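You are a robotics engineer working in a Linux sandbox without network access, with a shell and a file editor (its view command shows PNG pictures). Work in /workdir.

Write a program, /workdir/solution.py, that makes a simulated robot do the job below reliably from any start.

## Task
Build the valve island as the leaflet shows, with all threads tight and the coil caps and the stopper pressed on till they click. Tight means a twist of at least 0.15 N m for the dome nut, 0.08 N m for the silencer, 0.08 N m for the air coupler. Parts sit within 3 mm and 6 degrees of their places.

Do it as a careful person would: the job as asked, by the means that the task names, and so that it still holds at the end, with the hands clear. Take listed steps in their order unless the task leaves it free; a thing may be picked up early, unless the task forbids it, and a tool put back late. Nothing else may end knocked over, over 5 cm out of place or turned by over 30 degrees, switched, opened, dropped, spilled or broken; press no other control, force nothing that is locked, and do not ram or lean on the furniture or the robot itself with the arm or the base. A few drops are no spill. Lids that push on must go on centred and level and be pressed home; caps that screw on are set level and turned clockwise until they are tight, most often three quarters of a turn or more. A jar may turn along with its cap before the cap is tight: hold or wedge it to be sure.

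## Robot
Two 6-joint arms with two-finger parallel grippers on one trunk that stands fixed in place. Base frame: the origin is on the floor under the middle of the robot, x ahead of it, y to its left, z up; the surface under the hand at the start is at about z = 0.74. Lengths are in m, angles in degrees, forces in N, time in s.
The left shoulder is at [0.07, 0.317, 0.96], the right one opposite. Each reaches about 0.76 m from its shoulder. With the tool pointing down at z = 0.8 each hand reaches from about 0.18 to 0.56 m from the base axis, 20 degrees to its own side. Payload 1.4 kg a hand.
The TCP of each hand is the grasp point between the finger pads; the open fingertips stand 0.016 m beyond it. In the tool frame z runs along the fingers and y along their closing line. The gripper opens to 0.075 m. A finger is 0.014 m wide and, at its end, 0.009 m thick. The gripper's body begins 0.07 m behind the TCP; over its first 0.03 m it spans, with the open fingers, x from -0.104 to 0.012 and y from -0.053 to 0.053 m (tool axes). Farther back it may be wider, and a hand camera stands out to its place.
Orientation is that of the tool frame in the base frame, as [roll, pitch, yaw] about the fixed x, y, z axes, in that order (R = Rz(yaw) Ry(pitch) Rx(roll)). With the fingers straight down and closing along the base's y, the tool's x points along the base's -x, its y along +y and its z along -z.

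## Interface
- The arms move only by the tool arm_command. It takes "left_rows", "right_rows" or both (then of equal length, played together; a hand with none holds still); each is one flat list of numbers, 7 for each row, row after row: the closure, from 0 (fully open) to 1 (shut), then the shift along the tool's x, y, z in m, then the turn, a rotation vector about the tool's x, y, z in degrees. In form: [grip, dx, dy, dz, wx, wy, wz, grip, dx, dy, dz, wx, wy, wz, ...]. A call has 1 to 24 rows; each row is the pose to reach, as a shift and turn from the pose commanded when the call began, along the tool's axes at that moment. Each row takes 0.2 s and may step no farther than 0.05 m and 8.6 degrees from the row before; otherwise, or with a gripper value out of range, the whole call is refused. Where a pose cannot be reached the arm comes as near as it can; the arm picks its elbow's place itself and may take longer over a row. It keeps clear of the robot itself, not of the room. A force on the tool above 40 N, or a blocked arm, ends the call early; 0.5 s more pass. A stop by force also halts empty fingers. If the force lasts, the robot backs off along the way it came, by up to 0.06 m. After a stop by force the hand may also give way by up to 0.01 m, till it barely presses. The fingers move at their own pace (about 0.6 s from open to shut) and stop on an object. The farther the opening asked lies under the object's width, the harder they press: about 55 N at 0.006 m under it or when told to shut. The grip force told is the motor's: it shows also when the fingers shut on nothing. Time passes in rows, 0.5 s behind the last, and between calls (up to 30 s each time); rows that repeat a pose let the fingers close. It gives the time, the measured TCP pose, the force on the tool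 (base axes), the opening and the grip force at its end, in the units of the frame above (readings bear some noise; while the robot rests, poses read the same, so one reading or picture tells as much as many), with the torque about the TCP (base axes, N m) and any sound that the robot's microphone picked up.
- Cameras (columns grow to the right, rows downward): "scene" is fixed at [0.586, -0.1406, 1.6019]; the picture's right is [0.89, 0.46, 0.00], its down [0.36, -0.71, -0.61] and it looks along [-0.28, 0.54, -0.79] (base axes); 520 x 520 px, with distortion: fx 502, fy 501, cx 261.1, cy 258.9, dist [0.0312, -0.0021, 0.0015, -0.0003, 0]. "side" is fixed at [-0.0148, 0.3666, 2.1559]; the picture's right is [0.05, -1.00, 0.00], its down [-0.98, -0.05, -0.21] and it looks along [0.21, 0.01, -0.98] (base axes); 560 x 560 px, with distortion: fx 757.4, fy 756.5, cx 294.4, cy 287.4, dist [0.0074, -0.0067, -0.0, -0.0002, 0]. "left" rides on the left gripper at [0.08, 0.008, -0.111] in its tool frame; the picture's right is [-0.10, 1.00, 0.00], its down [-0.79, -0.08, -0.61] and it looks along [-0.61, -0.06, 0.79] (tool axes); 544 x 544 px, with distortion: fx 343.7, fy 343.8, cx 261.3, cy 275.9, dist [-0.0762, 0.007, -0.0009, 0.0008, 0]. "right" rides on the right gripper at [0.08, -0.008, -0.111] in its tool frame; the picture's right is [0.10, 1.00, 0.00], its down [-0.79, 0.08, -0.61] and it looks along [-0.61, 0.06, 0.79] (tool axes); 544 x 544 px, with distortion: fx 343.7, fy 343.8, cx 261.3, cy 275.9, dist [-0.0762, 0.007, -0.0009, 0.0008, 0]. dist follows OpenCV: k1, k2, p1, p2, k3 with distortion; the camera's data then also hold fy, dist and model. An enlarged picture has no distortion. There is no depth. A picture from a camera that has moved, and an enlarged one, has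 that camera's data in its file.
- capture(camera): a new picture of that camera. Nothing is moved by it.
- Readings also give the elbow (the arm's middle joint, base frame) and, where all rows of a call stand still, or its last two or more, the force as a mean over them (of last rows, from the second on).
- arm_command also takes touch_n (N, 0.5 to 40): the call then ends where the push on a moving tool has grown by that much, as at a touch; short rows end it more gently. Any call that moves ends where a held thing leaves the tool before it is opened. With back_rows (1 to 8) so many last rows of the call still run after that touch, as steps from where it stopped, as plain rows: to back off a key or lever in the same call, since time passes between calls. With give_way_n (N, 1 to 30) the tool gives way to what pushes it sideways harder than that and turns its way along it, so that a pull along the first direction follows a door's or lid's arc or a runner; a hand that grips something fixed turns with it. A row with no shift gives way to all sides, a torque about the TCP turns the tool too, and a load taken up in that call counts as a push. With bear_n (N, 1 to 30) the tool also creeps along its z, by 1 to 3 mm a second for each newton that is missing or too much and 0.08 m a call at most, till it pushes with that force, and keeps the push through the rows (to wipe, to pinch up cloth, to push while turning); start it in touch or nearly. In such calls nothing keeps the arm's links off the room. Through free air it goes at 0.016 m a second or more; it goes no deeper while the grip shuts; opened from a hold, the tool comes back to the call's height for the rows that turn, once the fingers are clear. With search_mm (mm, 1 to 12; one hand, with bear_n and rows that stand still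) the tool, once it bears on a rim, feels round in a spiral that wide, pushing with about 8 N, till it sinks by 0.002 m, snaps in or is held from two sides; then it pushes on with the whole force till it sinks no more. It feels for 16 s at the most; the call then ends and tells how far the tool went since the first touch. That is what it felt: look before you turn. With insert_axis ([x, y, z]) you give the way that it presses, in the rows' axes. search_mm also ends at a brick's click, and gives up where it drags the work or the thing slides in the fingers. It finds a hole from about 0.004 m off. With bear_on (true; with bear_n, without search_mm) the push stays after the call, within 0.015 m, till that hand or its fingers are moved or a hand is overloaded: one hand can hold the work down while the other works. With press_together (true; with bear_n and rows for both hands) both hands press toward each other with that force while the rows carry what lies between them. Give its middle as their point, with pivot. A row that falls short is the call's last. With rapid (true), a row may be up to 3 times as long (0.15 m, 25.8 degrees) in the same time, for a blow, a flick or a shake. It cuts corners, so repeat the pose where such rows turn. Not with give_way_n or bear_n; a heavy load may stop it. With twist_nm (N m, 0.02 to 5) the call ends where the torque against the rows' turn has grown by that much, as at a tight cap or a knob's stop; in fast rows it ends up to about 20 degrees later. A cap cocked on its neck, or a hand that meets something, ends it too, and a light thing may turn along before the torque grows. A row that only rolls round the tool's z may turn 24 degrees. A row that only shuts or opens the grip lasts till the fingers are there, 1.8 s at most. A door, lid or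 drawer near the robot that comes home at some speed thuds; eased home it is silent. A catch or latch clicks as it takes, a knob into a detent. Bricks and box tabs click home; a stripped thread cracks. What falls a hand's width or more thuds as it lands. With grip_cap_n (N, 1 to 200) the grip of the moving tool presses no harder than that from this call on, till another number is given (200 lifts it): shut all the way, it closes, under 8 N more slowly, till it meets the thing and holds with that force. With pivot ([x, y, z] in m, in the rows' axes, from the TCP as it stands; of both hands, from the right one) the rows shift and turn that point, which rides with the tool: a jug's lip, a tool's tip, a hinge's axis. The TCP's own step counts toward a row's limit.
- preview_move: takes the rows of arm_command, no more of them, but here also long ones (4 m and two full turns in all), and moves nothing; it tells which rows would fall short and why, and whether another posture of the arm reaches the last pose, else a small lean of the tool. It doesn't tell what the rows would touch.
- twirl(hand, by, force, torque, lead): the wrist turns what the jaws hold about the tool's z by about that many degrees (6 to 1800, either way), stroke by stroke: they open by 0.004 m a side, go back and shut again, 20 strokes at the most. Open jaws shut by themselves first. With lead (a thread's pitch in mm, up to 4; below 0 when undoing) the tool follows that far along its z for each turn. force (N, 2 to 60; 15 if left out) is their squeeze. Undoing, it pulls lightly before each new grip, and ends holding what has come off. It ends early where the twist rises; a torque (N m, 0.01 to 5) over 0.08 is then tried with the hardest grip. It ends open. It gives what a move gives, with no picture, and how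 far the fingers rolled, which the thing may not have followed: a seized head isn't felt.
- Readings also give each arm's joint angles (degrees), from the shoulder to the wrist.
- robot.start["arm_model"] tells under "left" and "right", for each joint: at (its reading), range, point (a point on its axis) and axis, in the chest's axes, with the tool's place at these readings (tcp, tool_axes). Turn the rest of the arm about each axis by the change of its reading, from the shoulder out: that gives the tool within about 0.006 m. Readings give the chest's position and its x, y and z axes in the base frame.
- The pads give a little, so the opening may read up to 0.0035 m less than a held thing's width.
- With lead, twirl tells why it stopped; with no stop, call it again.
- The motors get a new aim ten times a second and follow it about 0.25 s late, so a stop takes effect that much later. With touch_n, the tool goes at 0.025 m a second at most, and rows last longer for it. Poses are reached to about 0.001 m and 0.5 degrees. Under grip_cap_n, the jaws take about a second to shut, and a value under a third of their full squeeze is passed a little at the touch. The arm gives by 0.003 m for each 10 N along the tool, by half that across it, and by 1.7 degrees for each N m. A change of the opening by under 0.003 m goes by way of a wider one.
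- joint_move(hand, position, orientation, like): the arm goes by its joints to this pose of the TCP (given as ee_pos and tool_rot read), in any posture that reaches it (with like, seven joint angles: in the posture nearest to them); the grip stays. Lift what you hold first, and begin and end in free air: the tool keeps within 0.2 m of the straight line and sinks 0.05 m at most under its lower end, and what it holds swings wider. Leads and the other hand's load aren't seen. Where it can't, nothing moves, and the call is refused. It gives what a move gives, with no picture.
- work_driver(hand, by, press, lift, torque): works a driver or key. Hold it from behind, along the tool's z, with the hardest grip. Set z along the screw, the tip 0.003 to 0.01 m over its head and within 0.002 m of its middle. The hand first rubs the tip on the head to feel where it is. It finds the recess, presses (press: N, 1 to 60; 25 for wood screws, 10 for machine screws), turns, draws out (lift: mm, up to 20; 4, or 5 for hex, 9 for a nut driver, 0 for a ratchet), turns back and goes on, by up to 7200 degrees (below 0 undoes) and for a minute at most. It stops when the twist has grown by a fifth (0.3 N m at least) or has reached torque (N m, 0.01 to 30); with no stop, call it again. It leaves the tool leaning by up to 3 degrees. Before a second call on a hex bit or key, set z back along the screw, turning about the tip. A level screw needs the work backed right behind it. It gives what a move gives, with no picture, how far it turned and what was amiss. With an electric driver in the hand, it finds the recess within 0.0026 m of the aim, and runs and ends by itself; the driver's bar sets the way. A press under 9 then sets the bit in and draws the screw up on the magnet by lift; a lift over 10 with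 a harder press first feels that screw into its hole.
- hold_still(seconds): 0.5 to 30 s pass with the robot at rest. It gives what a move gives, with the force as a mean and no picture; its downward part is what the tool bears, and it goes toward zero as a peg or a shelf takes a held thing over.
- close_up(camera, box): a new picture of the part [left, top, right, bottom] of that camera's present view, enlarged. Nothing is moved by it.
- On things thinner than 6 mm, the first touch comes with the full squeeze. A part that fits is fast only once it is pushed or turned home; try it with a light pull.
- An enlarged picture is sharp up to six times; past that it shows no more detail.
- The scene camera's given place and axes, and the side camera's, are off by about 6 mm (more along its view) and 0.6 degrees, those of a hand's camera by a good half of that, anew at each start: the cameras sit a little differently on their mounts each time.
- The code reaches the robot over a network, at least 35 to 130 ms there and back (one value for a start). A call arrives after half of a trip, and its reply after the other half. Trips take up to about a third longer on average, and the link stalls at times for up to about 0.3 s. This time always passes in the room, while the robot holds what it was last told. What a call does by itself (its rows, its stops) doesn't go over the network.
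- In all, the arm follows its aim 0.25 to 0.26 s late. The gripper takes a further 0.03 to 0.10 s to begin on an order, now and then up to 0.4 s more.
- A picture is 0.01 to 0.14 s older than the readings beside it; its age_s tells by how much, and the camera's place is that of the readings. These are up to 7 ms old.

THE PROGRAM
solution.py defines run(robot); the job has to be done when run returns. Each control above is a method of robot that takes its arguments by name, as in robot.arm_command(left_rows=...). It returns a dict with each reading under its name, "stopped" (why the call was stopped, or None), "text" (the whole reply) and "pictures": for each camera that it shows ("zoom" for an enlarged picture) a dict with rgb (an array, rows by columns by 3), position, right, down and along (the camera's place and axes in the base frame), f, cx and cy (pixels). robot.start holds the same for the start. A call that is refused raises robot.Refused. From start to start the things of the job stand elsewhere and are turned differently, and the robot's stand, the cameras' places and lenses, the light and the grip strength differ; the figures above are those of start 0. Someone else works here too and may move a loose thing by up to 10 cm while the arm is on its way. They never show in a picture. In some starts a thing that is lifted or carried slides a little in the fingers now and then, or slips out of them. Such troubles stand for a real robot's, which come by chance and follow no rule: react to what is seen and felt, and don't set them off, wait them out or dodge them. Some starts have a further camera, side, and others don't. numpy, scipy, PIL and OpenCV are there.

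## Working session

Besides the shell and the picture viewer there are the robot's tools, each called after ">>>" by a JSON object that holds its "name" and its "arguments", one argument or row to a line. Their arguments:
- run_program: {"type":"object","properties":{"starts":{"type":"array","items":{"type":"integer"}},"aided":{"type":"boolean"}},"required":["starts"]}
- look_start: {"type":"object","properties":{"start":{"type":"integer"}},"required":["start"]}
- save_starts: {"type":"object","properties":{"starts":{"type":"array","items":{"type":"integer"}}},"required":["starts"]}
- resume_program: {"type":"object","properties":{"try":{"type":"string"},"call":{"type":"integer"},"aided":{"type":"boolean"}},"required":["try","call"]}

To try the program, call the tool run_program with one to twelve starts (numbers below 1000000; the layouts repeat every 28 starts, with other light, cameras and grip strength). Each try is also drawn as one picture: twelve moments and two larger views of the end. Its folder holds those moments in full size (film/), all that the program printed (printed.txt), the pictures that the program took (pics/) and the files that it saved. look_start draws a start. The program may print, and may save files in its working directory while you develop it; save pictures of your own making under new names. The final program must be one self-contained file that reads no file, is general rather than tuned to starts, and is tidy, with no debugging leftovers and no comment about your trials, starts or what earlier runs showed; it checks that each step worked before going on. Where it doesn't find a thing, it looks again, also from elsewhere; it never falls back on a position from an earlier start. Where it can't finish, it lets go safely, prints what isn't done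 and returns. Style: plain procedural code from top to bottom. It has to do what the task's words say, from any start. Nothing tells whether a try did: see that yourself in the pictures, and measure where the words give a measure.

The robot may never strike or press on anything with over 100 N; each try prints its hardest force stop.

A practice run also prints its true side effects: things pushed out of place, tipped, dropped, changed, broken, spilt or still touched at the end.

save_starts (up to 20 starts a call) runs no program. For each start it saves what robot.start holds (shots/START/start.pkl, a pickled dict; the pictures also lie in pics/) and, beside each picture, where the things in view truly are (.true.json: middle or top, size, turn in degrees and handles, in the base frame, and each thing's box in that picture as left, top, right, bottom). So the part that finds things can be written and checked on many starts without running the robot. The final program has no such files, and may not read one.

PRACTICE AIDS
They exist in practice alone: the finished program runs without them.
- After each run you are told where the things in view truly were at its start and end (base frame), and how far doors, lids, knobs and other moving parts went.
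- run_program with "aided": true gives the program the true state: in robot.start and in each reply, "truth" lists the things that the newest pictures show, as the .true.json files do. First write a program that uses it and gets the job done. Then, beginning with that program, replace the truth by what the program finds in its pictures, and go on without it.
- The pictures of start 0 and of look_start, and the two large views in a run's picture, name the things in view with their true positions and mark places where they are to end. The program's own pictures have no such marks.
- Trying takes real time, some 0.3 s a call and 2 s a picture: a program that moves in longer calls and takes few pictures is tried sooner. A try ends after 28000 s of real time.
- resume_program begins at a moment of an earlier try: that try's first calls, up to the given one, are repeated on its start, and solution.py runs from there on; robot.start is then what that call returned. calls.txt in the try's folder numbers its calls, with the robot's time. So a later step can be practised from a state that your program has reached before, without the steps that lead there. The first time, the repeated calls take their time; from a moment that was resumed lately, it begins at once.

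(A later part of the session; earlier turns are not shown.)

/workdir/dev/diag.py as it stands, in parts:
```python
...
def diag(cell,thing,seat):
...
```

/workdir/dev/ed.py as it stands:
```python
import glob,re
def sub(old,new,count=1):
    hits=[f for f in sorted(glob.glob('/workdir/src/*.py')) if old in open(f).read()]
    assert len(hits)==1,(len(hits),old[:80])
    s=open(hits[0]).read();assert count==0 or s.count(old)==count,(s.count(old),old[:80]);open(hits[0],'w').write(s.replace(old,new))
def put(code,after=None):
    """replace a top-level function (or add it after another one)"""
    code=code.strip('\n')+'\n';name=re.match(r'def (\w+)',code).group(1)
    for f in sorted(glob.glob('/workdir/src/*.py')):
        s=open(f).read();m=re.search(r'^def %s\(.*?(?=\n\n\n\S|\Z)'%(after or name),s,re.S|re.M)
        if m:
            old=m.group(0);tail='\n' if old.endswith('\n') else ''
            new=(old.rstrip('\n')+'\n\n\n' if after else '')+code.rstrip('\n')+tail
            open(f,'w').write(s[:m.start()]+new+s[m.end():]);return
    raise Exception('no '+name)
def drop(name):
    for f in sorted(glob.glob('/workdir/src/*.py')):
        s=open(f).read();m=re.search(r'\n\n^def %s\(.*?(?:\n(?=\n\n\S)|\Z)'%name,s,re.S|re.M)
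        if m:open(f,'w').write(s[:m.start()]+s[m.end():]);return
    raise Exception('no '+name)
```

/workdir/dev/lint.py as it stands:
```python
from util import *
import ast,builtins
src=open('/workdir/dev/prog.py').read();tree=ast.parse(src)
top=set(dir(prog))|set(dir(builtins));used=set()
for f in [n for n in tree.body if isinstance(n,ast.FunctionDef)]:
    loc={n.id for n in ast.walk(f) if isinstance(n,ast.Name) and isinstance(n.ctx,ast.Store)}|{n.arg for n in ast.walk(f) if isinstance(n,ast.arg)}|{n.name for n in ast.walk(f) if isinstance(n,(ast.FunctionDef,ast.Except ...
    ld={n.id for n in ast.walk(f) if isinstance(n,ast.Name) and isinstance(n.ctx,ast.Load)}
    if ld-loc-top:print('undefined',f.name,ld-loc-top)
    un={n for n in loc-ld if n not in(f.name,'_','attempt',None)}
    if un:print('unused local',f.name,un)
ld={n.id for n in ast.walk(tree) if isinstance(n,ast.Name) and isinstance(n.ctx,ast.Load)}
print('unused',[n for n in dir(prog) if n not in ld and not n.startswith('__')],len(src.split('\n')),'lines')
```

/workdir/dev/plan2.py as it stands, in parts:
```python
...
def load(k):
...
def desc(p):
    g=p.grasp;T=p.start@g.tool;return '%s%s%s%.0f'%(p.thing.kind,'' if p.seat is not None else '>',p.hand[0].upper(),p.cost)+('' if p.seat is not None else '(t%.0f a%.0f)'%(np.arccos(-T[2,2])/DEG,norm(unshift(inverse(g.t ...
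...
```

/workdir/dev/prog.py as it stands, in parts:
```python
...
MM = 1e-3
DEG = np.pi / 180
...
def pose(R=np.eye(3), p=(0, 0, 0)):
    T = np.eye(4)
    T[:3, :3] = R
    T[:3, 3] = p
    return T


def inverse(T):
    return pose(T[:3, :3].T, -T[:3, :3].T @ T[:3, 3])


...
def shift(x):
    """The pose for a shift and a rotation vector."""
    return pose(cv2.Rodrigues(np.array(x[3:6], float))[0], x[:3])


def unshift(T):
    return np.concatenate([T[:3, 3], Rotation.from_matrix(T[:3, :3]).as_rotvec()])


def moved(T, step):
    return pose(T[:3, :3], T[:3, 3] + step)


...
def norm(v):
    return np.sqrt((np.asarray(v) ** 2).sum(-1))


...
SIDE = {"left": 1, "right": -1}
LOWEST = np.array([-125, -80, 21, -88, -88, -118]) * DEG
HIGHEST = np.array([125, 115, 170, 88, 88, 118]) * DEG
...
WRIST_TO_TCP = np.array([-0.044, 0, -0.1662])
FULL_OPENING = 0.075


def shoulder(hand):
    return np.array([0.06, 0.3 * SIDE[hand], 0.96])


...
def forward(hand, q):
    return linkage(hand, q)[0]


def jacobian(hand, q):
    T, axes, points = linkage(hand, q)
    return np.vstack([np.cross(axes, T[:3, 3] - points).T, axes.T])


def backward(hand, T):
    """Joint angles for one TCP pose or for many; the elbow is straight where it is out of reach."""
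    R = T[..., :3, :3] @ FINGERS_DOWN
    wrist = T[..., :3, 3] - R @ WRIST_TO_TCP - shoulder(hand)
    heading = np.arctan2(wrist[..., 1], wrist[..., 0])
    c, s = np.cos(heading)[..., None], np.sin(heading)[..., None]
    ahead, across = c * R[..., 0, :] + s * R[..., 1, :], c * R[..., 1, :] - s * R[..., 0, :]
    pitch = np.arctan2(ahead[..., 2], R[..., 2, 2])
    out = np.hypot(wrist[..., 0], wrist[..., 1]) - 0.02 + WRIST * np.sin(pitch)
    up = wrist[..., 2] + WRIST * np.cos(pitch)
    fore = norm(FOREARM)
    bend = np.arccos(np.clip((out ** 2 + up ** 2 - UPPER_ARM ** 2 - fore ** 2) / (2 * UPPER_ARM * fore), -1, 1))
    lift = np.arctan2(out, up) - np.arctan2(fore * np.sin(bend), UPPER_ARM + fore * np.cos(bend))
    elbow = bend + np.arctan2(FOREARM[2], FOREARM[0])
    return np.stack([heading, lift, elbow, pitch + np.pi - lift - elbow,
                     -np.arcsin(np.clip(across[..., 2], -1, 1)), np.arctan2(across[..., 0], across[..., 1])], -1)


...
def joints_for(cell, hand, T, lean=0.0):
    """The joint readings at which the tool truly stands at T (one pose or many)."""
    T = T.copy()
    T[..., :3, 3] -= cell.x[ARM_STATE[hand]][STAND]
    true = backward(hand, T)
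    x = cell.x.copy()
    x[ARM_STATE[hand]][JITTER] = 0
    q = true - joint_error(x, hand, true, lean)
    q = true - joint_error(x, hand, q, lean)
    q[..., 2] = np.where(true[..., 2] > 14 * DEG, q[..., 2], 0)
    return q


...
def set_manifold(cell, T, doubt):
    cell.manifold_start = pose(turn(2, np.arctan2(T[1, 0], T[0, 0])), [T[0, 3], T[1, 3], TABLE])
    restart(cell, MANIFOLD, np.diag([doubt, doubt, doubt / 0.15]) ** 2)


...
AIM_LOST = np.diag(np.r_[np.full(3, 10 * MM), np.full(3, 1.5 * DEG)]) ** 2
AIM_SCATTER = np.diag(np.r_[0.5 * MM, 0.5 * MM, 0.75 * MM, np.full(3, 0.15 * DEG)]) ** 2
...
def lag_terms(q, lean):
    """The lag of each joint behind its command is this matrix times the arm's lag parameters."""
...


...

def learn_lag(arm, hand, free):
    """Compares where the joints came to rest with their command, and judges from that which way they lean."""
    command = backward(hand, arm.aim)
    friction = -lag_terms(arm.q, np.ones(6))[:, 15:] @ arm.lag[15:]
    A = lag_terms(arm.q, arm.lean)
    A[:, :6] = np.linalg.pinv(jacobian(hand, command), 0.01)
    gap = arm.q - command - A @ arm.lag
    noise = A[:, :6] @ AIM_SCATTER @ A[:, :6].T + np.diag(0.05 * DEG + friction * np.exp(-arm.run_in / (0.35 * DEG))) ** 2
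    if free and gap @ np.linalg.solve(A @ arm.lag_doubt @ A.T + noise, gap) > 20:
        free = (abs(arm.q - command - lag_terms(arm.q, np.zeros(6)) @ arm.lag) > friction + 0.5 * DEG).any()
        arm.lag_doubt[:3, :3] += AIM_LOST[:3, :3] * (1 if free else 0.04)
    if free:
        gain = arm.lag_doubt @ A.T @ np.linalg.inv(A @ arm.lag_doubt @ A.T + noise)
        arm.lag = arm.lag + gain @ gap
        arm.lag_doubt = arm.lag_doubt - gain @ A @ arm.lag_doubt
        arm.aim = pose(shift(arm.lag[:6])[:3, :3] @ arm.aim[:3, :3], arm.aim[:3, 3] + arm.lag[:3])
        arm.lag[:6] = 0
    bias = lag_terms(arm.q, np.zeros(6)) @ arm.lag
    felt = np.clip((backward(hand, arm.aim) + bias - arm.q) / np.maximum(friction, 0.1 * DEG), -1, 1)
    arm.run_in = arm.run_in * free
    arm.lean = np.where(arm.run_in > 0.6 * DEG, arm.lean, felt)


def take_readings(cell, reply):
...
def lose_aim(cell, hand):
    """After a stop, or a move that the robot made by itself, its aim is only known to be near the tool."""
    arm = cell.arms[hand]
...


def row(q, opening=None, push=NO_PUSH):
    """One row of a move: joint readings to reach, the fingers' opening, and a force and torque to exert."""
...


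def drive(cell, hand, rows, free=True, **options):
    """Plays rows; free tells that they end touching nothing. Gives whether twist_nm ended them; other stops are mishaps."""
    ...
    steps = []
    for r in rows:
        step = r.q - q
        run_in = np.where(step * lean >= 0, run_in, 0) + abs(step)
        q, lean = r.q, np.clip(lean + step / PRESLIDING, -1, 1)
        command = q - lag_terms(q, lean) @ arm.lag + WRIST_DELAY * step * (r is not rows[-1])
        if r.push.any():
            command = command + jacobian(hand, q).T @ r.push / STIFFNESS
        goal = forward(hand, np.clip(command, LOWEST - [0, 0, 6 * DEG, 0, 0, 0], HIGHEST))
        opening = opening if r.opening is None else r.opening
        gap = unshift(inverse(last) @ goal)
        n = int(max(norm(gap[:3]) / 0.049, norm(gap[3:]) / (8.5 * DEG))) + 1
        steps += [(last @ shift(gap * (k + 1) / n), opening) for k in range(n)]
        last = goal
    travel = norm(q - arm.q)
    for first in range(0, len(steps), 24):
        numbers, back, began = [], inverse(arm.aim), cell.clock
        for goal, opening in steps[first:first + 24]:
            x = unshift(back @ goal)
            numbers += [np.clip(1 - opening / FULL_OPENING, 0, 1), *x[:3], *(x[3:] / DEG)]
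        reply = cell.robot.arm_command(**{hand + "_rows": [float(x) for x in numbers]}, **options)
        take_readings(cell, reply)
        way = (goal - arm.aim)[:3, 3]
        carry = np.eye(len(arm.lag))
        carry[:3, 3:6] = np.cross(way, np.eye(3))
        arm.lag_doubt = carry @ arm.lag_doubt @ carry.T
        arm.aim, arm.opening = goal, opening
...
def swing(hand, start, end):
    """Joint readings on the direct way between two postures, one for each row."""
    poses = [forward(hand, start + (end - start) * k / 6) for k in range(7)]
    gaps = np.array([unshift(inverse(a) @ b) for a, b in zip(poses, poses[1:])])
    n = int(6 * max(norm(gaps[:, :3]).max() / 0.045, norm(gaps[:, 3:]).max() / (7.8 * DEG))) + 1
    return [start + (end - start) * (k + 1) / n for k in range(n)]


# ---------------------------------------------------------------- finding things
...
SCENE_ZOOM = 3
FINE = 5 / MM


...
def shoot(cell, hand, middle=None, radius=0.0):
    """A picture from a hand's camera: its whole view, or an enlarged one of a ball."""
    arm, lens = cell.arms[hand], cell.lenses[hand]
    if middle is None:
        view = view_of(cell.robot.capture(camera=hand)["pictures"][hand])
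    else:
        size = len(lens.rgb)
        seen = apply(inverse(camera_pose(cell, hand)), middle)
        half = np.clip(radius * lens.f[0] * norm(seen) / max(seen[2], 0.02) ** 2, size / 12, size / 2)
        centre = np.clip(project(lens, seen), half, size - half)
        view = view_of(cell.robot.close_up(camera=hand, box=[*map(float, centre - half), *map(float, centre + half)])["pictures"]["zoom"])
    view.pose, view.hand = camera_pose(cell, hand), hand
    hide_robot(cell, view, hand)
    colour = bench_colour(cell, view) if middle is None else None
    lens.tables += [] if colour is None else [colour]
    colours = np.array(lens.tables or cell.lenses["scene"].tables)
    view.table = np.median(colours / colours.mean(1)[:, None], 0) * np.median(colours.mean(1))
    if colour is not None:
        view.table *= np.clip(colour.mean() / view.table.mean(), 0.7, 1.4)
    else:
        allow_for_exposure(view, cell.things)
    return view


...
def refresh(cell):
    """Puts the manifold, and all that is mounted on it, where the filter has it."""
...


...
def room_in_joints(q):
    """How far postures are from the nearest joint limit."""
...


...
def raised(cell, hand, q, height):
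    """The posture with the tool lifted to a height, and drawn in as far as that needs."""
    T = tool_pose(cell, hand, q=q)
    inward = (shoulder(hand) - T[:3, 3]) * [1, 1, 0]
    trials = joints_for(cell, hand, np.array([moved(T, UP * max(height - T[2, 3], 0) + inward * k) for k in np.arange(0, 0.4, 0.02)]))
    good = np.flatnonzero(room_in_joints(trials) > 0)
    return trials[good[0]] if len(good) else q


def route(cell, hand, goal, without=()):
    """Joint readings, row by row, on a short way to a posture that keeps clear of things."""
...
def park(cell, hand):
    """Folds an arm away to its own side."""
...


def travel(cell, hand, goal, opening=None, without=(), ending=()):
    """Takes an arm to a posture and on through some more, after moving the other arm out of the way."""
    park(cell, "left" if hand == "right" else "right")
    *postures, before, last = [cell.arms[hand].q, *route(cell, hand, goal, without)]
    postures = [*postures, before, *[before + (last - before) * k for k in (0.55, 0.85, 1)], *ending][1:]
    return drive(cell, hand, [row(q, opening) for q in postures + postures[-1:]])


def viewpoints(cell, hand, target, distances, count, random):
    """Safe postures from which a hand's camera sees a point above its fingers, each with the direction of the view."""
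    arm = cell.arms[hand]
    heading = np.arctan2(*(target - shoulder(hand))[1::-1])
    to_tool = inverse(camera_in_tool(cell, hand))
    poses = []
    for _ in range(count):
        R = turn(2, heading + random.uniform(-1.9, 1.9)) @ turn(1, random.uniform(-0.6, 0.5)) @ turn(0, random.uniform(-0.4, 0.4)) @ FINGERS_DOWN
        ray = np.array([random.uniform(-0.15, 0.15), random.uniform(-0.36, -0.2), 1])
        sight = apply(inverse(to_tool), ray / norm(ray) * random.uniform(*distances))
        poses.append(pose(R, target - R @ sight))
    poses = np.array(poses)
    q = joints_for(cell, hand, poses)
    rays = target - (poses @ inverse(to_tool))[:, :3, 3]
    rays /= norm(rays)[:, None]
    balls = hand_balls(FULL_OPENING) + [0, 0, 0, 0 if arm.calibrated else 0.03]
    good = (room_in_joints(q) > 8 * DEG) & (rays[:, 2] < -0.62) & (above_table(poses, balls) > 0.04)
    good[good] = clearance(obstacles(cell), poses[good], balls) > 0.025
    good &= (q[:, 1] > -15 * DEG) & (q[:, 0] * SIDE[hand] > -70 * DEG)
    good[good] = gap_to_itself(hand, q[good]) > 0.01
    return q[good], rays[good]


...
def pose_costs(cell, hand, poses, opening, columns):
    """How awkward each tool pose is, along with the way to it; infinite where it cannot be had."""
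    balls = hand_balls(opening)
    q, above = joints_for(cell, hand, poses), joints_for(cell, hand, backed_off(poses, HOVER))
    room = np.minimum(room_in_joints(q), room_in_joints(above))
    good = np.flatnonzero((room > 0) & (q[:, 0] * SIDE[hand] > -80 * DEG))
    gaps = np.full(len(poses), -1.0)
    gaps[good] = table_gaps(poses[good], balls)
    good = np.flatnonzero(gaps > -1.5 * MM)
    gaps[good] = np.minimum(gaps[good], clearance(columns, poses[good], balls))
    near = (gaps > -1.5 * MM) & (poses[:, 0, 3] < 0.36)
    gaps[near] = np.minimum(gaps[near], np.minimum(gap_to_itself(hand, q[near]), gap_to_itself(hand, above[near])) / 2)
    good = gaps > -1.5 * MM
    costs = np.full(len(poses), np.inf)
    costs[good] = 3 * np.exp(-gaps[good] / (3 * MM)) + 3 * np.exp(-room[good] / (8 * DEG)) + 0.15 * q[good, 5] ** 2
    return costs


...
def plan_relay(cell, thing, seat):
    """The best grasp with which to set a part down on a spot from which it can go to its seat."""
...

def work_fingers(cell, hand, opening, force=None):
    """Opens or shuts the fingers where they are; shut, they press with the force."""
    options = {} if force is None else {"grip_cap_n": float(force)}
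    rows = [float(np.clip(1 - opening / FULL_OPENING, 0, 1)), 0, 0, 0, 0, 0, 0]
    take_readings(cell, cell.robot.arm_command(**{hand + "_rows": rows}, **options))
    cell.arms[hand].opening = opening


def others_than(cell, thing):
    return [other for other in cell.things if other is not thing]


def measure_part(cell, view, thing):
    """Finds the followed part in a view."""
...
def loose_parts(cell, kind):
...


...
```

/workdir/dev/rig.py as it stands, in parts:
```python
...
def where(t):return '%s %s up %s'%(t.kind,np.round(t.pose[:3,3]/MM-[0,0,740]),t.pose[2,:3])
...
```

```bash
cd /workdir; cp -r src src_bak4; cd dev; cat > e.py <<'E'
from ed import *
sub('''FULL_OPENING = 0.075
''','''FULL_OPENING = 0.075
STRETCHED = 45 * DEG
''')
put('''
def bent(q, elbow):
    """Postures with the elbow at another angle, and the hand drawn in or out accordingly."""
    return q + (elbow - q[..., 2:3]) * np.array([0, -0.49, 1, -0.51, 0, 0])
''','backward')
sub('''    q[..., 2] = np.where(true[..., 2] > 14 * DEG, q[..., 2], 0)
    return q
''','''    return np.where(true[..., 2:3] > 14 * DEG, q, bent(q, LOWEST[2] - DEG))
''')
sub('''"""The joint readings at which the tool truly stands at T (one pose or many)."""''','''"""The joint readings at which the tool truly stands at T (one pose or many); out of reach, the elbow is past its limit."""''')
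put('''
def aim_gap(arm, hand, lean):
    """How far the aim that would explain the joints' rest lies from the supposed one, along and about the base axes."""
    implied = forward(hand, arm.q - lag_terms(arm.q, lean) @ arm.lag)
    return np.r_[(implied - arm.aim)[:3, 3], unshift(implied @ inverse(arm.aim))[3:]]
''','new_arm')
put('''
def learn_lag(arm, hand, free):
    """Compares where the joints came to rest with their command, and judges from that which way they lean."""
    J, gap = jacobian(hand, arm.q), aim_gap(arm, hand, arm.lean)
    to_joints = np.linalg.pinv(J, 0.01)
    friction = -lag_terms(arm.q, np.ones(6))[:, 15:] @ arm.lag[15:]
    A = np.hstack([np.eye(6), J @ lag_terms(arm.q, arm.lean)[:, 6:]])
    noise = AIM_SCATTER + J @ np.diag(0.05 * DEG + friction * np.exp(-arm.run_in / (0.35 * DEG))) ** 2 @ J.T
    if free and gap @ np.linalg.solve(A @ arm.lag_doubt @ A.T + noise, gap) > 20:
        free = (abs(to_joints @ aim_gap(arm, hand, np.zeros(6))) > friction + 0.5 * DEG).any()
        arm.lag_doubt[:3, :3] += AIM_LOST[:3, :3] * (1 if free else 0.04)
    if free:
        gain = arm.lag_doubt @ A.T @ np.linalg.inv(A @ arm.lag_doubt @ A.T + noise)
        arm.lag = arm.lag + gain @ gap
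        arm.lag_doubt = arm.lag_doubt - gain @ A @ arm.lag_doubt
        arm.aim = pose(shift(arm.lag[:6])[:3, :3] @ arm.aim[:3, :3], arm.aim[:3, 3] + arm.lag[:3])
        arm.lag[:6] = 0
    felt = np.clip(-to_joints @ aim_gap(arm, hand, np.zeros(6)) / np.maximum(friction, 0.1 * DEG), -1, 1)
    arm.run_in = arm.run_in * free
    arm.lean = np.where(arm.run_in > 0.6 * DEG, arm.lean, felt)
''')
sub('''        goal = forward(hand, np.clip(command, LOWEST - [0, 0, 6 * DEG, 0, 0, 0], HIGHEST))
''','''        goal = forward(hand, np.clip(bent(command, max(command[2], LOWEST[2])), LOWEST, HIGHEST))
''')
sub('''    for first in range(0, len(steps), 24):
        numbers, back, began = [], inverse(arm.aim), cell.clock
        for goal, opening in steps[first:first + 24]:
''','''    for some in np.array_split(range(len(steps)), (len(steps) + 23) // 24):
        numbers, back, began = [], inverse(arm.aim), cell.clock
        for goal, opening in steps[some[0]:some[-1] + 1]:
''')
sub('''    n = int(6 * max(norm(gaps[:, :3]).max() / 0.045, norm(gaps[:, 3:]).max() / (7.8 * DEG))) + 1
''','''    n = int(6 * max(norm(gaps[:, :3]).max() / 0.045, norm(gaps[:, 3:]).max() / (7.8 * DEG))) + 1
    if min(start[2], end[2]) < STRETCHED:
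        n = max(n, int(abs(end[2] - start[2]) / (5 * DEG)) + 1)
''')
sub('''    good = np.flatnonzero(room_in_joints(trials) > 0)
''','''    good = np.flatnonzero((room_in_joints(trials) > 0) & (trials[:, 2] > STRETCHED + 5 * DEG))
''')
put('''
def travel(cell, hand, goal, opening=None, without=(), ending=()):
    """Takes an arm to a posture and on through some more, after moving the other arm out of the way.

    Before it stretches out, the arm stops once, so that its aim is known well enough not to overreach.
    """
    park(cell, "left" if hand == "right" else "right")
    postures = route(cell, hand, goal, without)
    stop = max((k for k, q in enumerate(postures) if q[2] > STRETCHED + 5 * DEG), default=0)
    if stop and goal[2] < STRETCHED - 5 * DEG:
        drive(cell, hand, [row(q, opening) for q in postures[:stop + 1] + [postures[stop]]])
        postures = postures[stop + 1:]
    *postures, before, last = [cell.arms[hand].q, *postures]
    postures = [*postures, before, *[before + (last - before) * k for k in (0.55, 0.85, 1)], *ending][1:]
    return drive(cell, hand, [row(q, opening) for q in postures + postures[-1:]])
''')
sub('''    good &= (q[:, 1] > -15 * DEG) & (q[:, 0] * SIDE[hand] > -70 * DEG)
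''','''    good &= (q[:, 1] > -15 * DEG) & (q[:, 0] * SIDE[hand] > -70 * DEG) & (q[:, 2] > STRETCHED - 5 * DEG)
''')
sub('''    costs[good] = 3 * np.exp(-gaps[good] / (3 * MM)) + 3 * np.exp(-room[good] / (8 * DEG)) + 0.15 * q[good, 5] ** 2
''','''    costs[good] = (3 * np.exp(-gaps[good] / (3 * MM)) + 3 * np.exp(-room[good] / (8 * DEG)) + 0.15 * q[good, 5] ** 2
                   + 1.5 * np.exp((LOWEST[2] - q[good, 2]) / (14 * DEG)))
''')
put('''
def work_fingers(cell, hand, opening, force=None):
    """Opens or shuts the fingers where they are; shut, they press with the force."""
    options = {} if force is None else {"grip_cap_n": float(force)}
    rows = [float(np.clip(1 - opening / FULL_OPENING, 0, 1)), 0, 0, 0, 0, 0, 0]
    cell.arms[hand].opening = opening
    for attempt in range(2):
        reply = cell.robot.arm_command(**{hand + "_rows": rows}, **options)
        take_readings(cell, reply)
        if not reply["stopped"]:
            return
        lose_aim(cell, hand)
''')
sub('''FINE = 5 / MM
''','')
sub('''    arm, lens = cell.arms[hand], cell.lenses[hand]
    if middle is None:''','''    lens = cell.lenses[hand]
    if middle is None:''')
E
python e.py; cd ..; python dev/lint.py; grep -h "^stopped" runs/029*/texts.txt | sed 's/[0-9.]\+/N/g' | sort | uniq -c; cat dev/exp13.py; cat dev/plan2.py
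```

```text
unused ['run'] 2780 lines
      2 stopped in row N (left hand): the force on the tool passed its limit at N N (the readings are from after the stop); the commanded pose is now the measured one
     56 stopped in row N (left hand): the torque grew by the amount asked; the commanded pose is now the measured one
      1 stopped in row N (right hand): the arm was blocked (hand on something outside); the commanded pose is now the measured one
      2 stopped in row N (right hand): the arm was blocked; the commanded pose is now the measured one
      6 stopped in row N (right hand): the force on the tool passed its limit at N N (the readings are from after the stop); the commanded pose is now the measured one
      2 stopped in row N (right hand): the torque grew by the amount asked; the commanded pose is now the measured one
from rig import *
@guarded
def run(robot):
    cell=opening(robot)
    todo=[STEPS[6][:1],STEPS[7]+STEPS[8],STEPS[2]+STEPS[3][:1]][[23,11,13,14,15,22].index(START)%3]
    for s in todo:
        for k in range(4):
            try:
                if not is_done(cell,s) and G.clock<750:work_on(cell,s)
            except RuntimeError:recover(cell)
from util import *
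def load(k):
    cell=pickle.load(open(f'/workdir/dev/inv/{k}.pkl','rb'))
    fix=truth(k)[0].pose@inverse(cell.things[0].pose)
    for t in cell.things:t.pose=fix@t.pose
    set_manifold(cell,cell.things[0].pose,MM);cell.bench=fix@cell.bench
    for t in truth(k)[1:]:
        if shortfall(cell,t.kind)>0 and all(norm((middle_of(t)-middle_of(u))[:2])>.025 for u in cell.things if u.kind==t.kind):cell.things.append(t)
    cell.ground=ConvexHull(np.vstack([apply(t.pose,MODELS[t.kind].corners)[:,:2] for t in cell.things if t.kind!='leaflet'])).equations
    return cell
def desc(p):
    g=p.grasp;T=p.start@g.tool;return '%s%s%s%.0f'%(p.thing.kind,'' if p.seat is not None else '>',p.hand[0].upper(),p.cost)+('' if p.seat is not None else '(t%.0f a%.0f)'%(np.arccos(-T[2,2])/DEG,norm(unshift(inverse(g.tool)@g.squared)[3:])/DEG))
def one(k):
    cell=load(k);s='';t0=time.time();M=cell.things[0].pose;n=0
    for st in STEPS:
        for seat in st:
            c=loose_parts(cell,seat.kind)
            if not c:
                cell.things.append(Record(kind=seat.kind,pose=M@seat.pose,seat=seat.pose));s+=' ?'+seat.kind;continue
            for i in range(4):
                p=plan_move(cell,c,seat)
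                if p is None:t=c[0];s+=' %s--(%.2f,%.2f)'%(seat.kind,*t.pose[:2,3]);break
                t=p.thing
                if p.cost>(9 if p.seat is not None else 17):s+=' '+desc(p)
                if p.seat is not None:break
                cols=obstacles(cell,[t]);spots=free_spots(cell,cols);r=plan_release(cell,p.hand,t,p.grasp.squared,p.grasp.site.width,spots,onward_costs(cell,seat,spots,cols),cols)
                t.pose=r.rest;n+=1;s+='L' if r.rest[2,2]<.9 else ''
            t.seat=seat.pose;t.pose=M@seat.pose
    return '%d %d relays %.0fs'%(k,n,time.time()-t0)+s
if __name__=='__main__':
    from multiprocessing import Pool
    for r in Pool(2).imap(one,[int(a) for a in sys.argv[1:]] or range(28)):print(r,flush=True)
```

```bash
cd /workdir; cat src/b_shapes.py; python - <<'E'
import cv2,numpy as np
ims=[cv2.imread(f'/workdir/shots/{k}/pics/000_scene.png') for k in (0,2,14,26)]
ims=[cv2.resize(i,(640,640),interpolation=cv2.INTER_CUBIC) for i in ims]
cv2.imwrite('/workdir/pics/s.png',np.vstack([np.hstack(ims[:2]),np.hstack(ims[2:])]))
E
```

```text
# ---------------------------------------------------------------- solid models (given in mm)

def circle(n, phase=0.0):
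    angle = phase + np.arange(n) * 2 * np.pi / n
    return np.c_[np.cos(angle), np.sin(angle)]


def prism(lower, upper, z0, z1, stuff, holes=(), round_=None):
    """A convex solid between two outlines. A hole is (x, y, radius, height of its floor)."""
    a = np.c_[lower, np.full(len(lower), z0)] * MM
    b = np.c_[upper, np.full(len(upper), z1)] * MM
    sides = np.cross(np.roll(a, -1, 0) - a, b - a)
    sides /= norm(sides)[:, None]
    corners = np.vstack([a, b])
    middle = corners.mean(0)
    return Record(a=a, b=b, z0=z0 * MM, z1=z1 * MM, stuff=stuff, round=round_, corners=corners, middle=middle,
                  normals=np.vstack([UP, -UP, sides]), offsets=np.r_[z1 * MM, -z0 * MM, (sides * a).sum(1)],
                  holes=np.array(holes, float).reshape(-1, 4) * MM, radius=norm(corners - middle).max())


def rectangle(x0, x1, y0, y1):
    return np.array([[x0, y0], [x1, y0], [x1, y1], [x0, y1]], float)


def block(x0, x1, y0, y1, z0, z1, stuff, holes=()):
    return prism(rectangle(x0, x1, y0, y1), rectangle(x0, x1, y0, y1), z0, z1, stuff, holes)


def cone(r0, r1, z0, z1, stuff, at=(0, 0), bore=None):
    rim = circle(20) * 1.006
    holes = [(*at, *bore)] if bore else ()
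    return prism(at + rim * r0, at + rim * r1, z0, z1, stuff, holes, np.array([*at, r0, r1]) * MM)


def hexagon(across_flats, z0, z1, stuff):
    outline = circle(6) * across_flats / np.sqrt(3)
    return prism(outline, outline, z0, z1, stuff)


def placed(solid, T):
    """A solid moved by a pose that keeps it upright."""
    a, b = apply(T, solid.a) / MM, apply(T, solid.b) / MM
    holes = np.insert(apply(T, solid.holes[:, [0, 1, 3]]), 2, solid.holes[:, 2], 1) / MM
    round_ = None if solid.round is None else np.r_[apply(T, solid.middle)[:2], solid.round[2:]]
    return prism(a[:, :2], b[:, :2], a[0, 2], b[0, 2], solid.stuff, holes, round_)


def model(solids, sign=(), symmetry=1, lying=()):
    """sign: the stuffs that betray the thing; lying: the own directions that may point up, besides z."""
    corners = np.vstack([s.corners for s in solids])
    middle = (corners.min(0) + corners.max(0)) / 2
    parting = np.zeros((len(solids), len(solids), 4))
    for (i, a), (j, b) in itertools.permutations(enumerate(solids), 2):
        normals, offsets = np.vstack([a.normals, -b.normals]), np.r_[a.offsets, -b.offsets]
        k = ((b.corners @ normals.T).min(0) - (a.corners @ normals.T).max(0)).argmax()
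        parting[i, j] = *normals[k], offsets[k]
    rims = [(i, np.c_[(x, y) + r * circle(12), np.full(12, z)], z == s.z1)
            for i, s in enumerate(solids) for x, y, r, floor in s.holes
            for z in (s.z1, s.z0)[:1 + (floor <= s.z0)] if r > 0]
    return Record(solids=solids, sign=sign, symmetry=symmetry, lying=np.array(lying, float).reshape(-1, 3),
                  corners=corners, middle=middle, radius=norm(corners - middle).max(), parting=parting, rims=rims,
                  points=np.vstack([corners] + [rim for _, rim, _ in rims]),
                  ends=np.cumsum([0] + [len(s.corners) for s in solids] + [12] * len(rims)))


PLATE = 24
STATIONS = (-46, 0, 46)
STUDS = ((-80, -12), (80, -12))
VENTS = ((118, -22), (118, 22))
AIR_IN = (-118, -22)
FITTING = (-118, 22)
ROUND = 0
THREADED = ("nut", "silencer", "coupler")

MODELS = {
    "manifold": model(
        [block(-135, 135, -42, 42, 0, PLATE, "alu",
               [(x, y, 2.5, PLATE - 1) for x in STATIONS for y in (-20, -12, -4)]
               + [(x, y, 5, PLATE - 10) for x, y in (*VENTS, AIR_IN)]),
         block(-60, 60, 25, 41, PLATE, PLATE + 2, "alu")]
        + [cone(2.45, tip, low, high, "steel", (x, y)) for x in STATIONS for y in (-30, 6)
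           for tip, low, high in ((2.45, PLATE, 34.7), (1.25, 34.7, 36))]
        + [cone(*sizes, "steel", at) for at in STUDS for sizes in ((6, 6, PLATE, 56), (2.9, 2.9, 56, 69.8), (2.9, 2, 69.8, 72.2))]
        + [cone(7.7, 7.7, PLATE, 35.5, "brass", FITTING), cone(7.8, 7.8, 35.5, 37.5, "blue", FITTING, (4.25, 36))],
        sign=["blue"]),
    "gasket": model(
        [block(-12, 12, -24, 24, 0, 3, "green",
               [(0, y, 2.95, 0) for y in (-18, 18)] + [(0, y, 2.2, 0) for y in (-8, 0, 8)])],
        sign=["green"], symmetry=2),
    "valve": model(
        [block(-11, 11, -24, 24, 0, 30, "white"), block(-11, 11, 24, 50, 0, 11.8, "blue"),
         cone(4.4, 4.4, 11.8, 46.8, "brass", (0, 37)), cone(4.4, 3.4, 46.8, 48, "brass", (0, 37))],
        sign=["blue", "brass"], lying=[(1, 0, 0), (-1, 0, 0), (0, 1, 0)]),
    "bar": model(
        [block(-89, 89, -8, 8, 0, 8, "black", [(x, 0, 3.35, 0) for x in (-80, 80)])],
        sign=["black"], symmetry=2, lying=[(0, 1, 0)]),
    "nut": model(
        [cone(7.1, 7.1, 0, 0.9, "brass"), hexagon(10, 0.9, 9, "brass"),
         cone(4.8, 3.9, 9, 11.7, "brass"), cone(3.9, 1.6, 11.7, 13, "brass")],
        sign=["brass"], symmetry=6, lying=[(0, 1, 0.25)]),
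    "coil": model(
        [block(-11, 11, -12, 12, 0, 26, "black", [(0, 0, 4.9, 0)]), block(-9.4, 9.4, 12, 24, 4.5, 22.3, "amber")],
        sign=["amber"], lying=[(1, 0, 0), (0, 1, 0)]),
    "cap": model(
        [cone(9, 9, 0, 12, "orange"), cone(9, 8, 12, 13, "orange")],
        sign=["orange"], symmetry=ROUND, lying=[(0, 1, 0)]),
    "silencer": model(
        [cone(4.4, 4.4, 0, 6, "brass"), hexagon(17, 6, 15, "brass"),
         cone(8, 6.8, 15, 36, "copper"), cone(6.8, 5, 36, 38, "copper")],
        sign=["copper"], symmetry=6, lying=[(0, 1, 0.06)]),
    "coupler": model(
        [cone(4.5, 4.5, 0, 6, "brass"), hexagon(17, 6, 15, "brass"),
         cone(8.5, 8.5, 15, 18, "steel"), cone(10.85, 10.85, 18, 41.8, "steel", bore=(4.9, 30))],
        sign=["brass"], symmetry=6, lying=[(0, 1, 0)]),
    "stopper": model(
        [cone(3.9, 3.9, 0, 11, "red"), cone(7.5, 7.5, 11, 26, "red")],
        sign=["red"], symmetry=ROUND, lying=[(0, 1, 0), (0, 0, -1)]),
    "long rest": model(
        [block(-64, 64, -20, 20, 0, 6, "wood")] + [block(x, x + 8, -20, 20, 6, 14, "wood") for x in (-64, 56)],
        sign=["wood"], symmetry=2),
    "wide rest": model(
        [block(-60, 60, -25, 25, 0, 6, "wood")] + [block(x, x + 8, -25, 25, 6, 12, "wood") for x in (-60, -4, 52)],
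        sign=["wood"], symmetry=2),
    "holder": model(
        [block(-96, 96, -20, 20, 0, 16, "slate", [(x, 0, 5, 5) for x in (-76.5, -25.5, 25.5, 76.5)])],
        sign=["slate"], symmetry=2),
    "driver": model(
        [cone(6.7, 6.7, 0, 26, "steel"), cone(3.8, 3.8, 26, 127, "steel"), cone(11.5, 12.5, 127, 149, "green"),
         cone(12.5, 16.3, 149, 175, "rubber"), cone(16.3, 16.7, 175, 211, "rubber"), cone(16.7, 11.5, 211, 229, "green")],
        sign=["rubber"], symmetry=ROUND, lying=[(0, 1, -0.055)]),
    "leaflet": model(
        [prism(rectangle(-211, 211, 0, 220), rectangle(-211, 211, 150, 152), 0, 260, "white")],
        sign=["white"]),
}


def finger(side, width):
    """One finger in the tool frame, from its tip back to the carriage."""
    sections = [(15.3, -6, 5.6, 0, 1.9), (0, -14, 6.2, 0.5, 5.8), (-12, -27, 6.6, 1, 10),
                (-28, -47, 7.2, 1.6, 15.5), (-44, -95, 8, 2.2, 21), (-54, -95, 8.5, 2.6, 24), (-72, -95, 8.5, 2.6, 24)]
    outlines = [rectangle(x0, x1, *sorted(side * (width / 2 / MM + np.array([y0, y1]))))
                for _, x0, x1, y0, y1 in sections]
    return [prism(outlines[k + 1], outlines[k], sections[k + 1][0], sections[k][0], "black")
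            for k in range(len(sections) - 1)]


def gripper(width):
    """The solids of the gripper that its own camera sees; the fingertips come first."""
    near, far = finger(1, width), finger(-1, width)
    carriage = block(-2, 9, -width / 2 / MM - 24, width / 2 / MM + 24, -76, -62, "black")
    return [near[0], far[0], *near[1:], *far[1:], carriage, block(-104, 12, -54, 54, -200, -72, "black")]


PLATFORM_TILES = [model([block(x, x + 85, y, y + 87, 793, 869, "black")]) for x in (-85, 0, 85) for y in range(-435, 435, 87)]
```

View /workdir/pics/s.png

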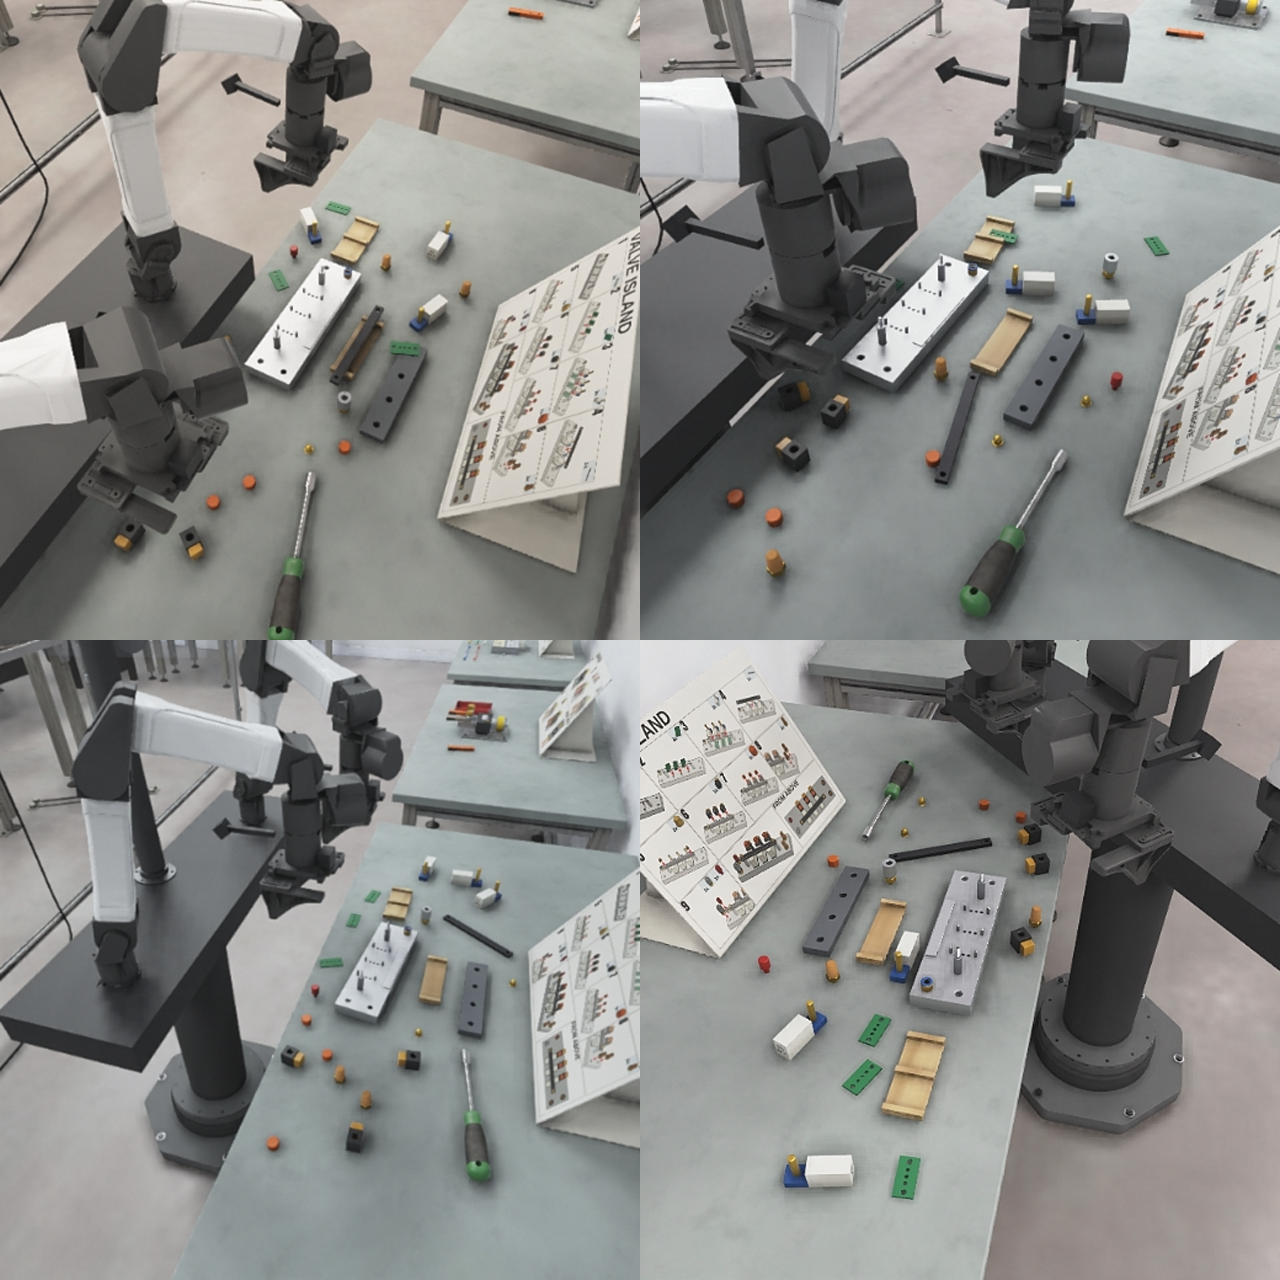

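```bash
cd /workdir; cat > dev/t.py <<'E'
from plan2 import *
def job(a):
    k,kind,seat,at=a;out=''
    for dx in (0,0.015,0.03,0.045):
        cell=load(k);M=cell.things[0].pose
        t=min(loose_parts(cell,kind),key=lambda t:norm(t.pose[:2,3]-at))
        if dx==0:out+='%d %s %s yaw %.0f d %s near %s\n'%(k,kind,t.pose[:3,3]/MM,np.arctan2(t.pose[1,0],t.pose[0,0])/DEG,[round(float(norm((t.pose[:3,3]-shoulder(h))[:2])),3) for h in SIDE],[(u.kind,np.round(u.pose[:2,3]/MM)) for u in cell.things if u is not t and norm((u.pose-t.pose)[:2,3])<.14])
        if k>5:
            if dx==0.015:cell.things=[cell.things[0],t]
            if dx>0.015:break
        else:set_manifold(cell,moved(M,[dx,0,0]),MM);refresh(cell)
        p=plan_relay(cell,t,seat)
        out+='  %.3f %s\n'%(dx,desc(p) if p.cost<np.inf else 'none')
    return out
from multiprocessing import Pool
for r in Pool(2).imap(job,[(0,'nut',STEPS[3][0],(.165,.327)),(2,'gasket',STEPS[0][0],(.16,.34)),(14,'nut',STEPS[3][0],(.73,0)),(26,'stopper',STEPS[8][0],(.73,0))]):print(r)
E
OMP_NUM_THREADS=1 python dev/t.py; grep -n "def columns_of" -A32 src/g_finding.py; python - <<'E'
import pickle
s=pickle.load(open('/workdir/shots/14/start.pkl','rb'))
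print([j['range'] for j in s['arm_model']['left']['joints']] if 'joints' in s['arm_model']['left'] else s['arm_model']['left'])
E
```

```text
0 nut [164.64 326.57 739.99] yaw 17 d [0.108, 0.635] near []
  0.000 none
  0.015 none
  0.030 nut>L22(t33 a37)
  0.045 nut>L12(t20 a11)

2 gasket [164.22 338.56 739.99] yaw 173 d [0.111, 0.647] near [('manifold', array([249., 293.]))]
  0.000 none
  0.015 none
  0.030 none
  0.045 none

14 nut [728.76  -3.04 739.96] yaw 25 d [0.734, 0.732] near [('leaflet', array([ 764., -103.])), ('holder', array([656., -70.]))]
  0.000 none
  0.015 none

26 stopper [729.7    3.36 739.93] yaw -10 d [0.732, 0.735] near [('silencer', array([657.,  70.]))]
  0.000 stopper>L24(t61 a33)
  0.015 stopper>L23(t61 a33)

233:def columns_of(thing):
234-    """Upright columns that hold a thing: x, y, cosine and sine of the turn, half sizes, rounding, top, bottom."""
235-    solids, T = MODELS[thing.kind].solids, thing.pose
236-    if thing.kind == "leaflet":
237-        solids = [block(-211, 211, 150 * k / 8, 220, 0, 260 * (k + 1) / 8, "white") for k in range(8)]
238-    columns = []
239-    for solid in solids:
240-        corners = apply(T, solid.corners)
241-        if solid.round is not None and abs(T[2, 2]) > 0.99:
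242-            columns.append([*corners.mean(0)[:2], 1, 0, 0, 0, solid.round[2:].max(), corners[:, 2].max(), 0])
243-            continue
244-        (x, y), (w, h), angle = cv2.minAreaRect((corners[:, :2] / MM).astype(np.float32))
245-        columns.append([x * MM, y * MM, np.cos(angle * DEG), np.sin(angle * DEG), w * MM / 2, h * MM / 2, 0, corners[:, 2].max(), 0])
246-    return np.array(columns)
247-
248-
249-def gap_to(columns, points):
250-    """How far each point is from the nearest column."""
251-    dx, dy = points[..., :1] - columns[:, 0], points[..., 1:2] - columns[:, 1]
252-    a = abs(dx * columns[:, 2] + dy * columns[:, 3]) - columns[:, 4]
253-    b = abs(dy * columns[:, 2] - dx * columns[:, 3]) - columns[:, 5]
254-    aside = np.hypot(np.maximum(a, 0), np.maximum(b, 0)) + np.minimum(np.maximum(a, b), 0) - columns[:, 6]
255-    beyond = np.maximum(points[..., 2:] - columns[:, 7], columns[:, 8] - points[..., 2:])
256-    return np.maximum(aside, beyond).min(-1, initial=1.0)
257-
258-
259-def crowded(thing, things):
260-    """Whether a thing lies so near another that it may rest on it."""
261-    others = [columns_of(t) for t in things if t is not thing and t.kind != "leaflet"]
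262-    corners = apply(thing.pose, MODELS[thing.kind].corners)
263-    points = np.vstack([corners + (corners[::-1] - corners) * k for k in np.linspace(0, 0.5, 8)]) * [1, 1, 0]
264-    return bool(others) and gap_to(np.vstack(others), points).min() < 2 * MMTraceback (most recent call last):
  File "<stdin>", line 3, in <module>
KeyError: 'arm_model'
```

```bash
cd /workdir; for s in 39 35 43; do grep -n "turned\| stroke" runs/029_start$s/log.txt | awk '/turned/{print prev; print} {prev=$0}' | sed 's/^[0-9]*:\[\([0-9]*\)[^]]*\] */\1 /; s/manifold.*//; s/  */ /g' | paste - - | sed 's/stroke //; s/off .* F/F/' | grep -B1 "True" | cut -c1-170 | head -14; echo; done
```

```text
362 right angle 100 tilt 0 w 10 	367 turned 100 total 2368 twist 0.07 False F [1.9 1.5 1.3] M [ 0.09 -0.07 0.02] w 9.0
369 right angle 90 tilt 0 w 10 	374 turned 29 total 2397 twist 0.07 True F [0.8 0.2 2.3] M [ 0.08 -0.02 -0.07] w 8.8
376 right angle 40 tilt 0 w 10 	381 turned 35 total 2432 twist 0.22 True F [1.3 1.9 1.6] M [-0.1 -0.09 0.05] w 8.6

366 left angle 170 tilt 0 w 10 	373 turned 170 total 2268 twist 0.07 False F [1.3 2. 0.5] M [-0.06 -0.12 0.05] w 8.8
375 left angle 100 tilt 0 w 10 	380 turned 19 total 2287 twist 0.07 True F [-0.4 1. 0.1] M [-0.02 0.07 -0.1 ] w 8.8
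382 left angle 40 tilt 0 w 10 	387 turned 26 total 2313 twist 0.22 True F [-0.1 1.7 3.1] M [-0.07 0.04 -0.07] w 9.1
387 turned 26 total 2313 twist 0.22 True F [-1.1 1. 3.5] M [ 0. -0.05 0.02] w 8.9
--
530 left angle 180 tilt 0 w 10 	537 turned 179 total 1748 twist 0.15 False F [ 2.1 1. -4.8] M [ 0.01 -0.25 0.09] w 9.2
539 left angle 180 tilt 0 w 10 	545 turned 94 total 1842 twist 0.07 True F [1.6 1.9 3.7] M [-0.23 0.09 -0.07] w 8.9
547 left angle 40 tilt 0 w 10 	553 turned 40 total 1882 twist 0.22 False F [-0.4 -0.2 -4.8] M [ 0.03 -0.06 0.06] w 12.5
555 left angle 170 tilt 0 w 10 	560 turned 62 total 1943 twist 0.07 True F [-1.1 1.3 0.4] M [-0.09 -0.11 -0.07] w 8.9
575 left angle 170 tilt 0 w 10 	580 turned 7 total 1950 twist 0.07 True F [0.8 1.2 0.6] M [-0.09 -0.11 -0.07] w 9.1
582 left angle 40 tilt 0 w 10 	587 turned 40 total 1990 twist 0.22 False F [1.3 1.6 1.1] M [-0.01 0.05 0.08] w 8.9
589 left angle 180 tilt 0 w 10 	594 turned 4 total 1993 twist 0.07 True F [-0.1 1.9 2.6] M [-0.02 -0.11 -0.07] w 8.8
596 left angle 40 tilt 0 w 10 	601 turned 40 total 2033 twist 0.20 False F [1.6 1.4 6.5] M [-0.21 0. 0.08] w 12.5
603 left angle 140 tilt 0 w 10 	608 turned 3 total 2036 twist 0.07 True F [-0.2 1.3 -0.3] M [-0.09 -0.09 -0.1 ] w 8.8

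373 left angle 170 tilt 0 w 10 	380 turned 169 total 2278 twist 0.07 False F [ 1.7 1.7 -1. ] M [0.07 0.07 0.03] w 8.6
382 left angle 100 tilt 0 w 10 	388 turned 12 total 2289 twist 0.07 True F [0.2 0.8 1.9] M [-0.06 -0.07 -0.1 ] w 9.1
390 left angle 40 tilt 0 w 10 	395 turned 26 total 2315 twist 0.22 True F [0. 1.3 1.3] M [-0.06 -0.03 -0.03] w 8.8
395 turned 26 total 2315 twist 0.22 True F [ 2.4 -0.3 2.6] M [0.03 0.04 0.01] w 9.0
--
509 left angle 180 tilt 0 w 10 	515 turned 180 total 1739 twist 0.15 False F [0.9 0. 2.3] M [0.06 0. 0.01] w 8.9
517 left angle 170 tilt 0 w 10 	523 turned 154 total 1894 twist 0.07 True F [0.3 1.2 0.3] M [-0.06 -0.09 -0.06] w 8.9
525 left angle 40 tilt 0 w 10 	532 turned 40 total 1933 twist 0.22 False F [-2.3 0.3 6.4] M [-0.07 -0.04 0.09] w 12.4
534 left angle 160 tilt 0 w 10 	540 turned 111 total 2044 twist 0.07 True F [-0.1 1.8 0.5] M [-0.06 0.1 -0.12] w 9.1
542 left angle 40 tilt 0 w 10 	547 turned 39 total 2084 twist 0.20 False F [2.3 0.1 2.2] M [-0.06 0.06 0.21] w 9.1
549 left angle 190 tilt 0 w 10 	554 turned 3 total 2086 twist 0.07 True F [-0.7 -0.8 3.1] M [ 0.02 -0.09 -0.14] w 8.9
556 left angle 40 tilt 0 w 10 	561 turned 9 total 2095 twist 0.18 True F [ 0.7 -0.1 1.4] M [0. 0.05 0. ] w 8.9
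561 turned 9 total 2095 twist 0.18 True F [ 2.1 -2.1 1.8] M [0.06 0.12 0.01] w 15.7
--
```

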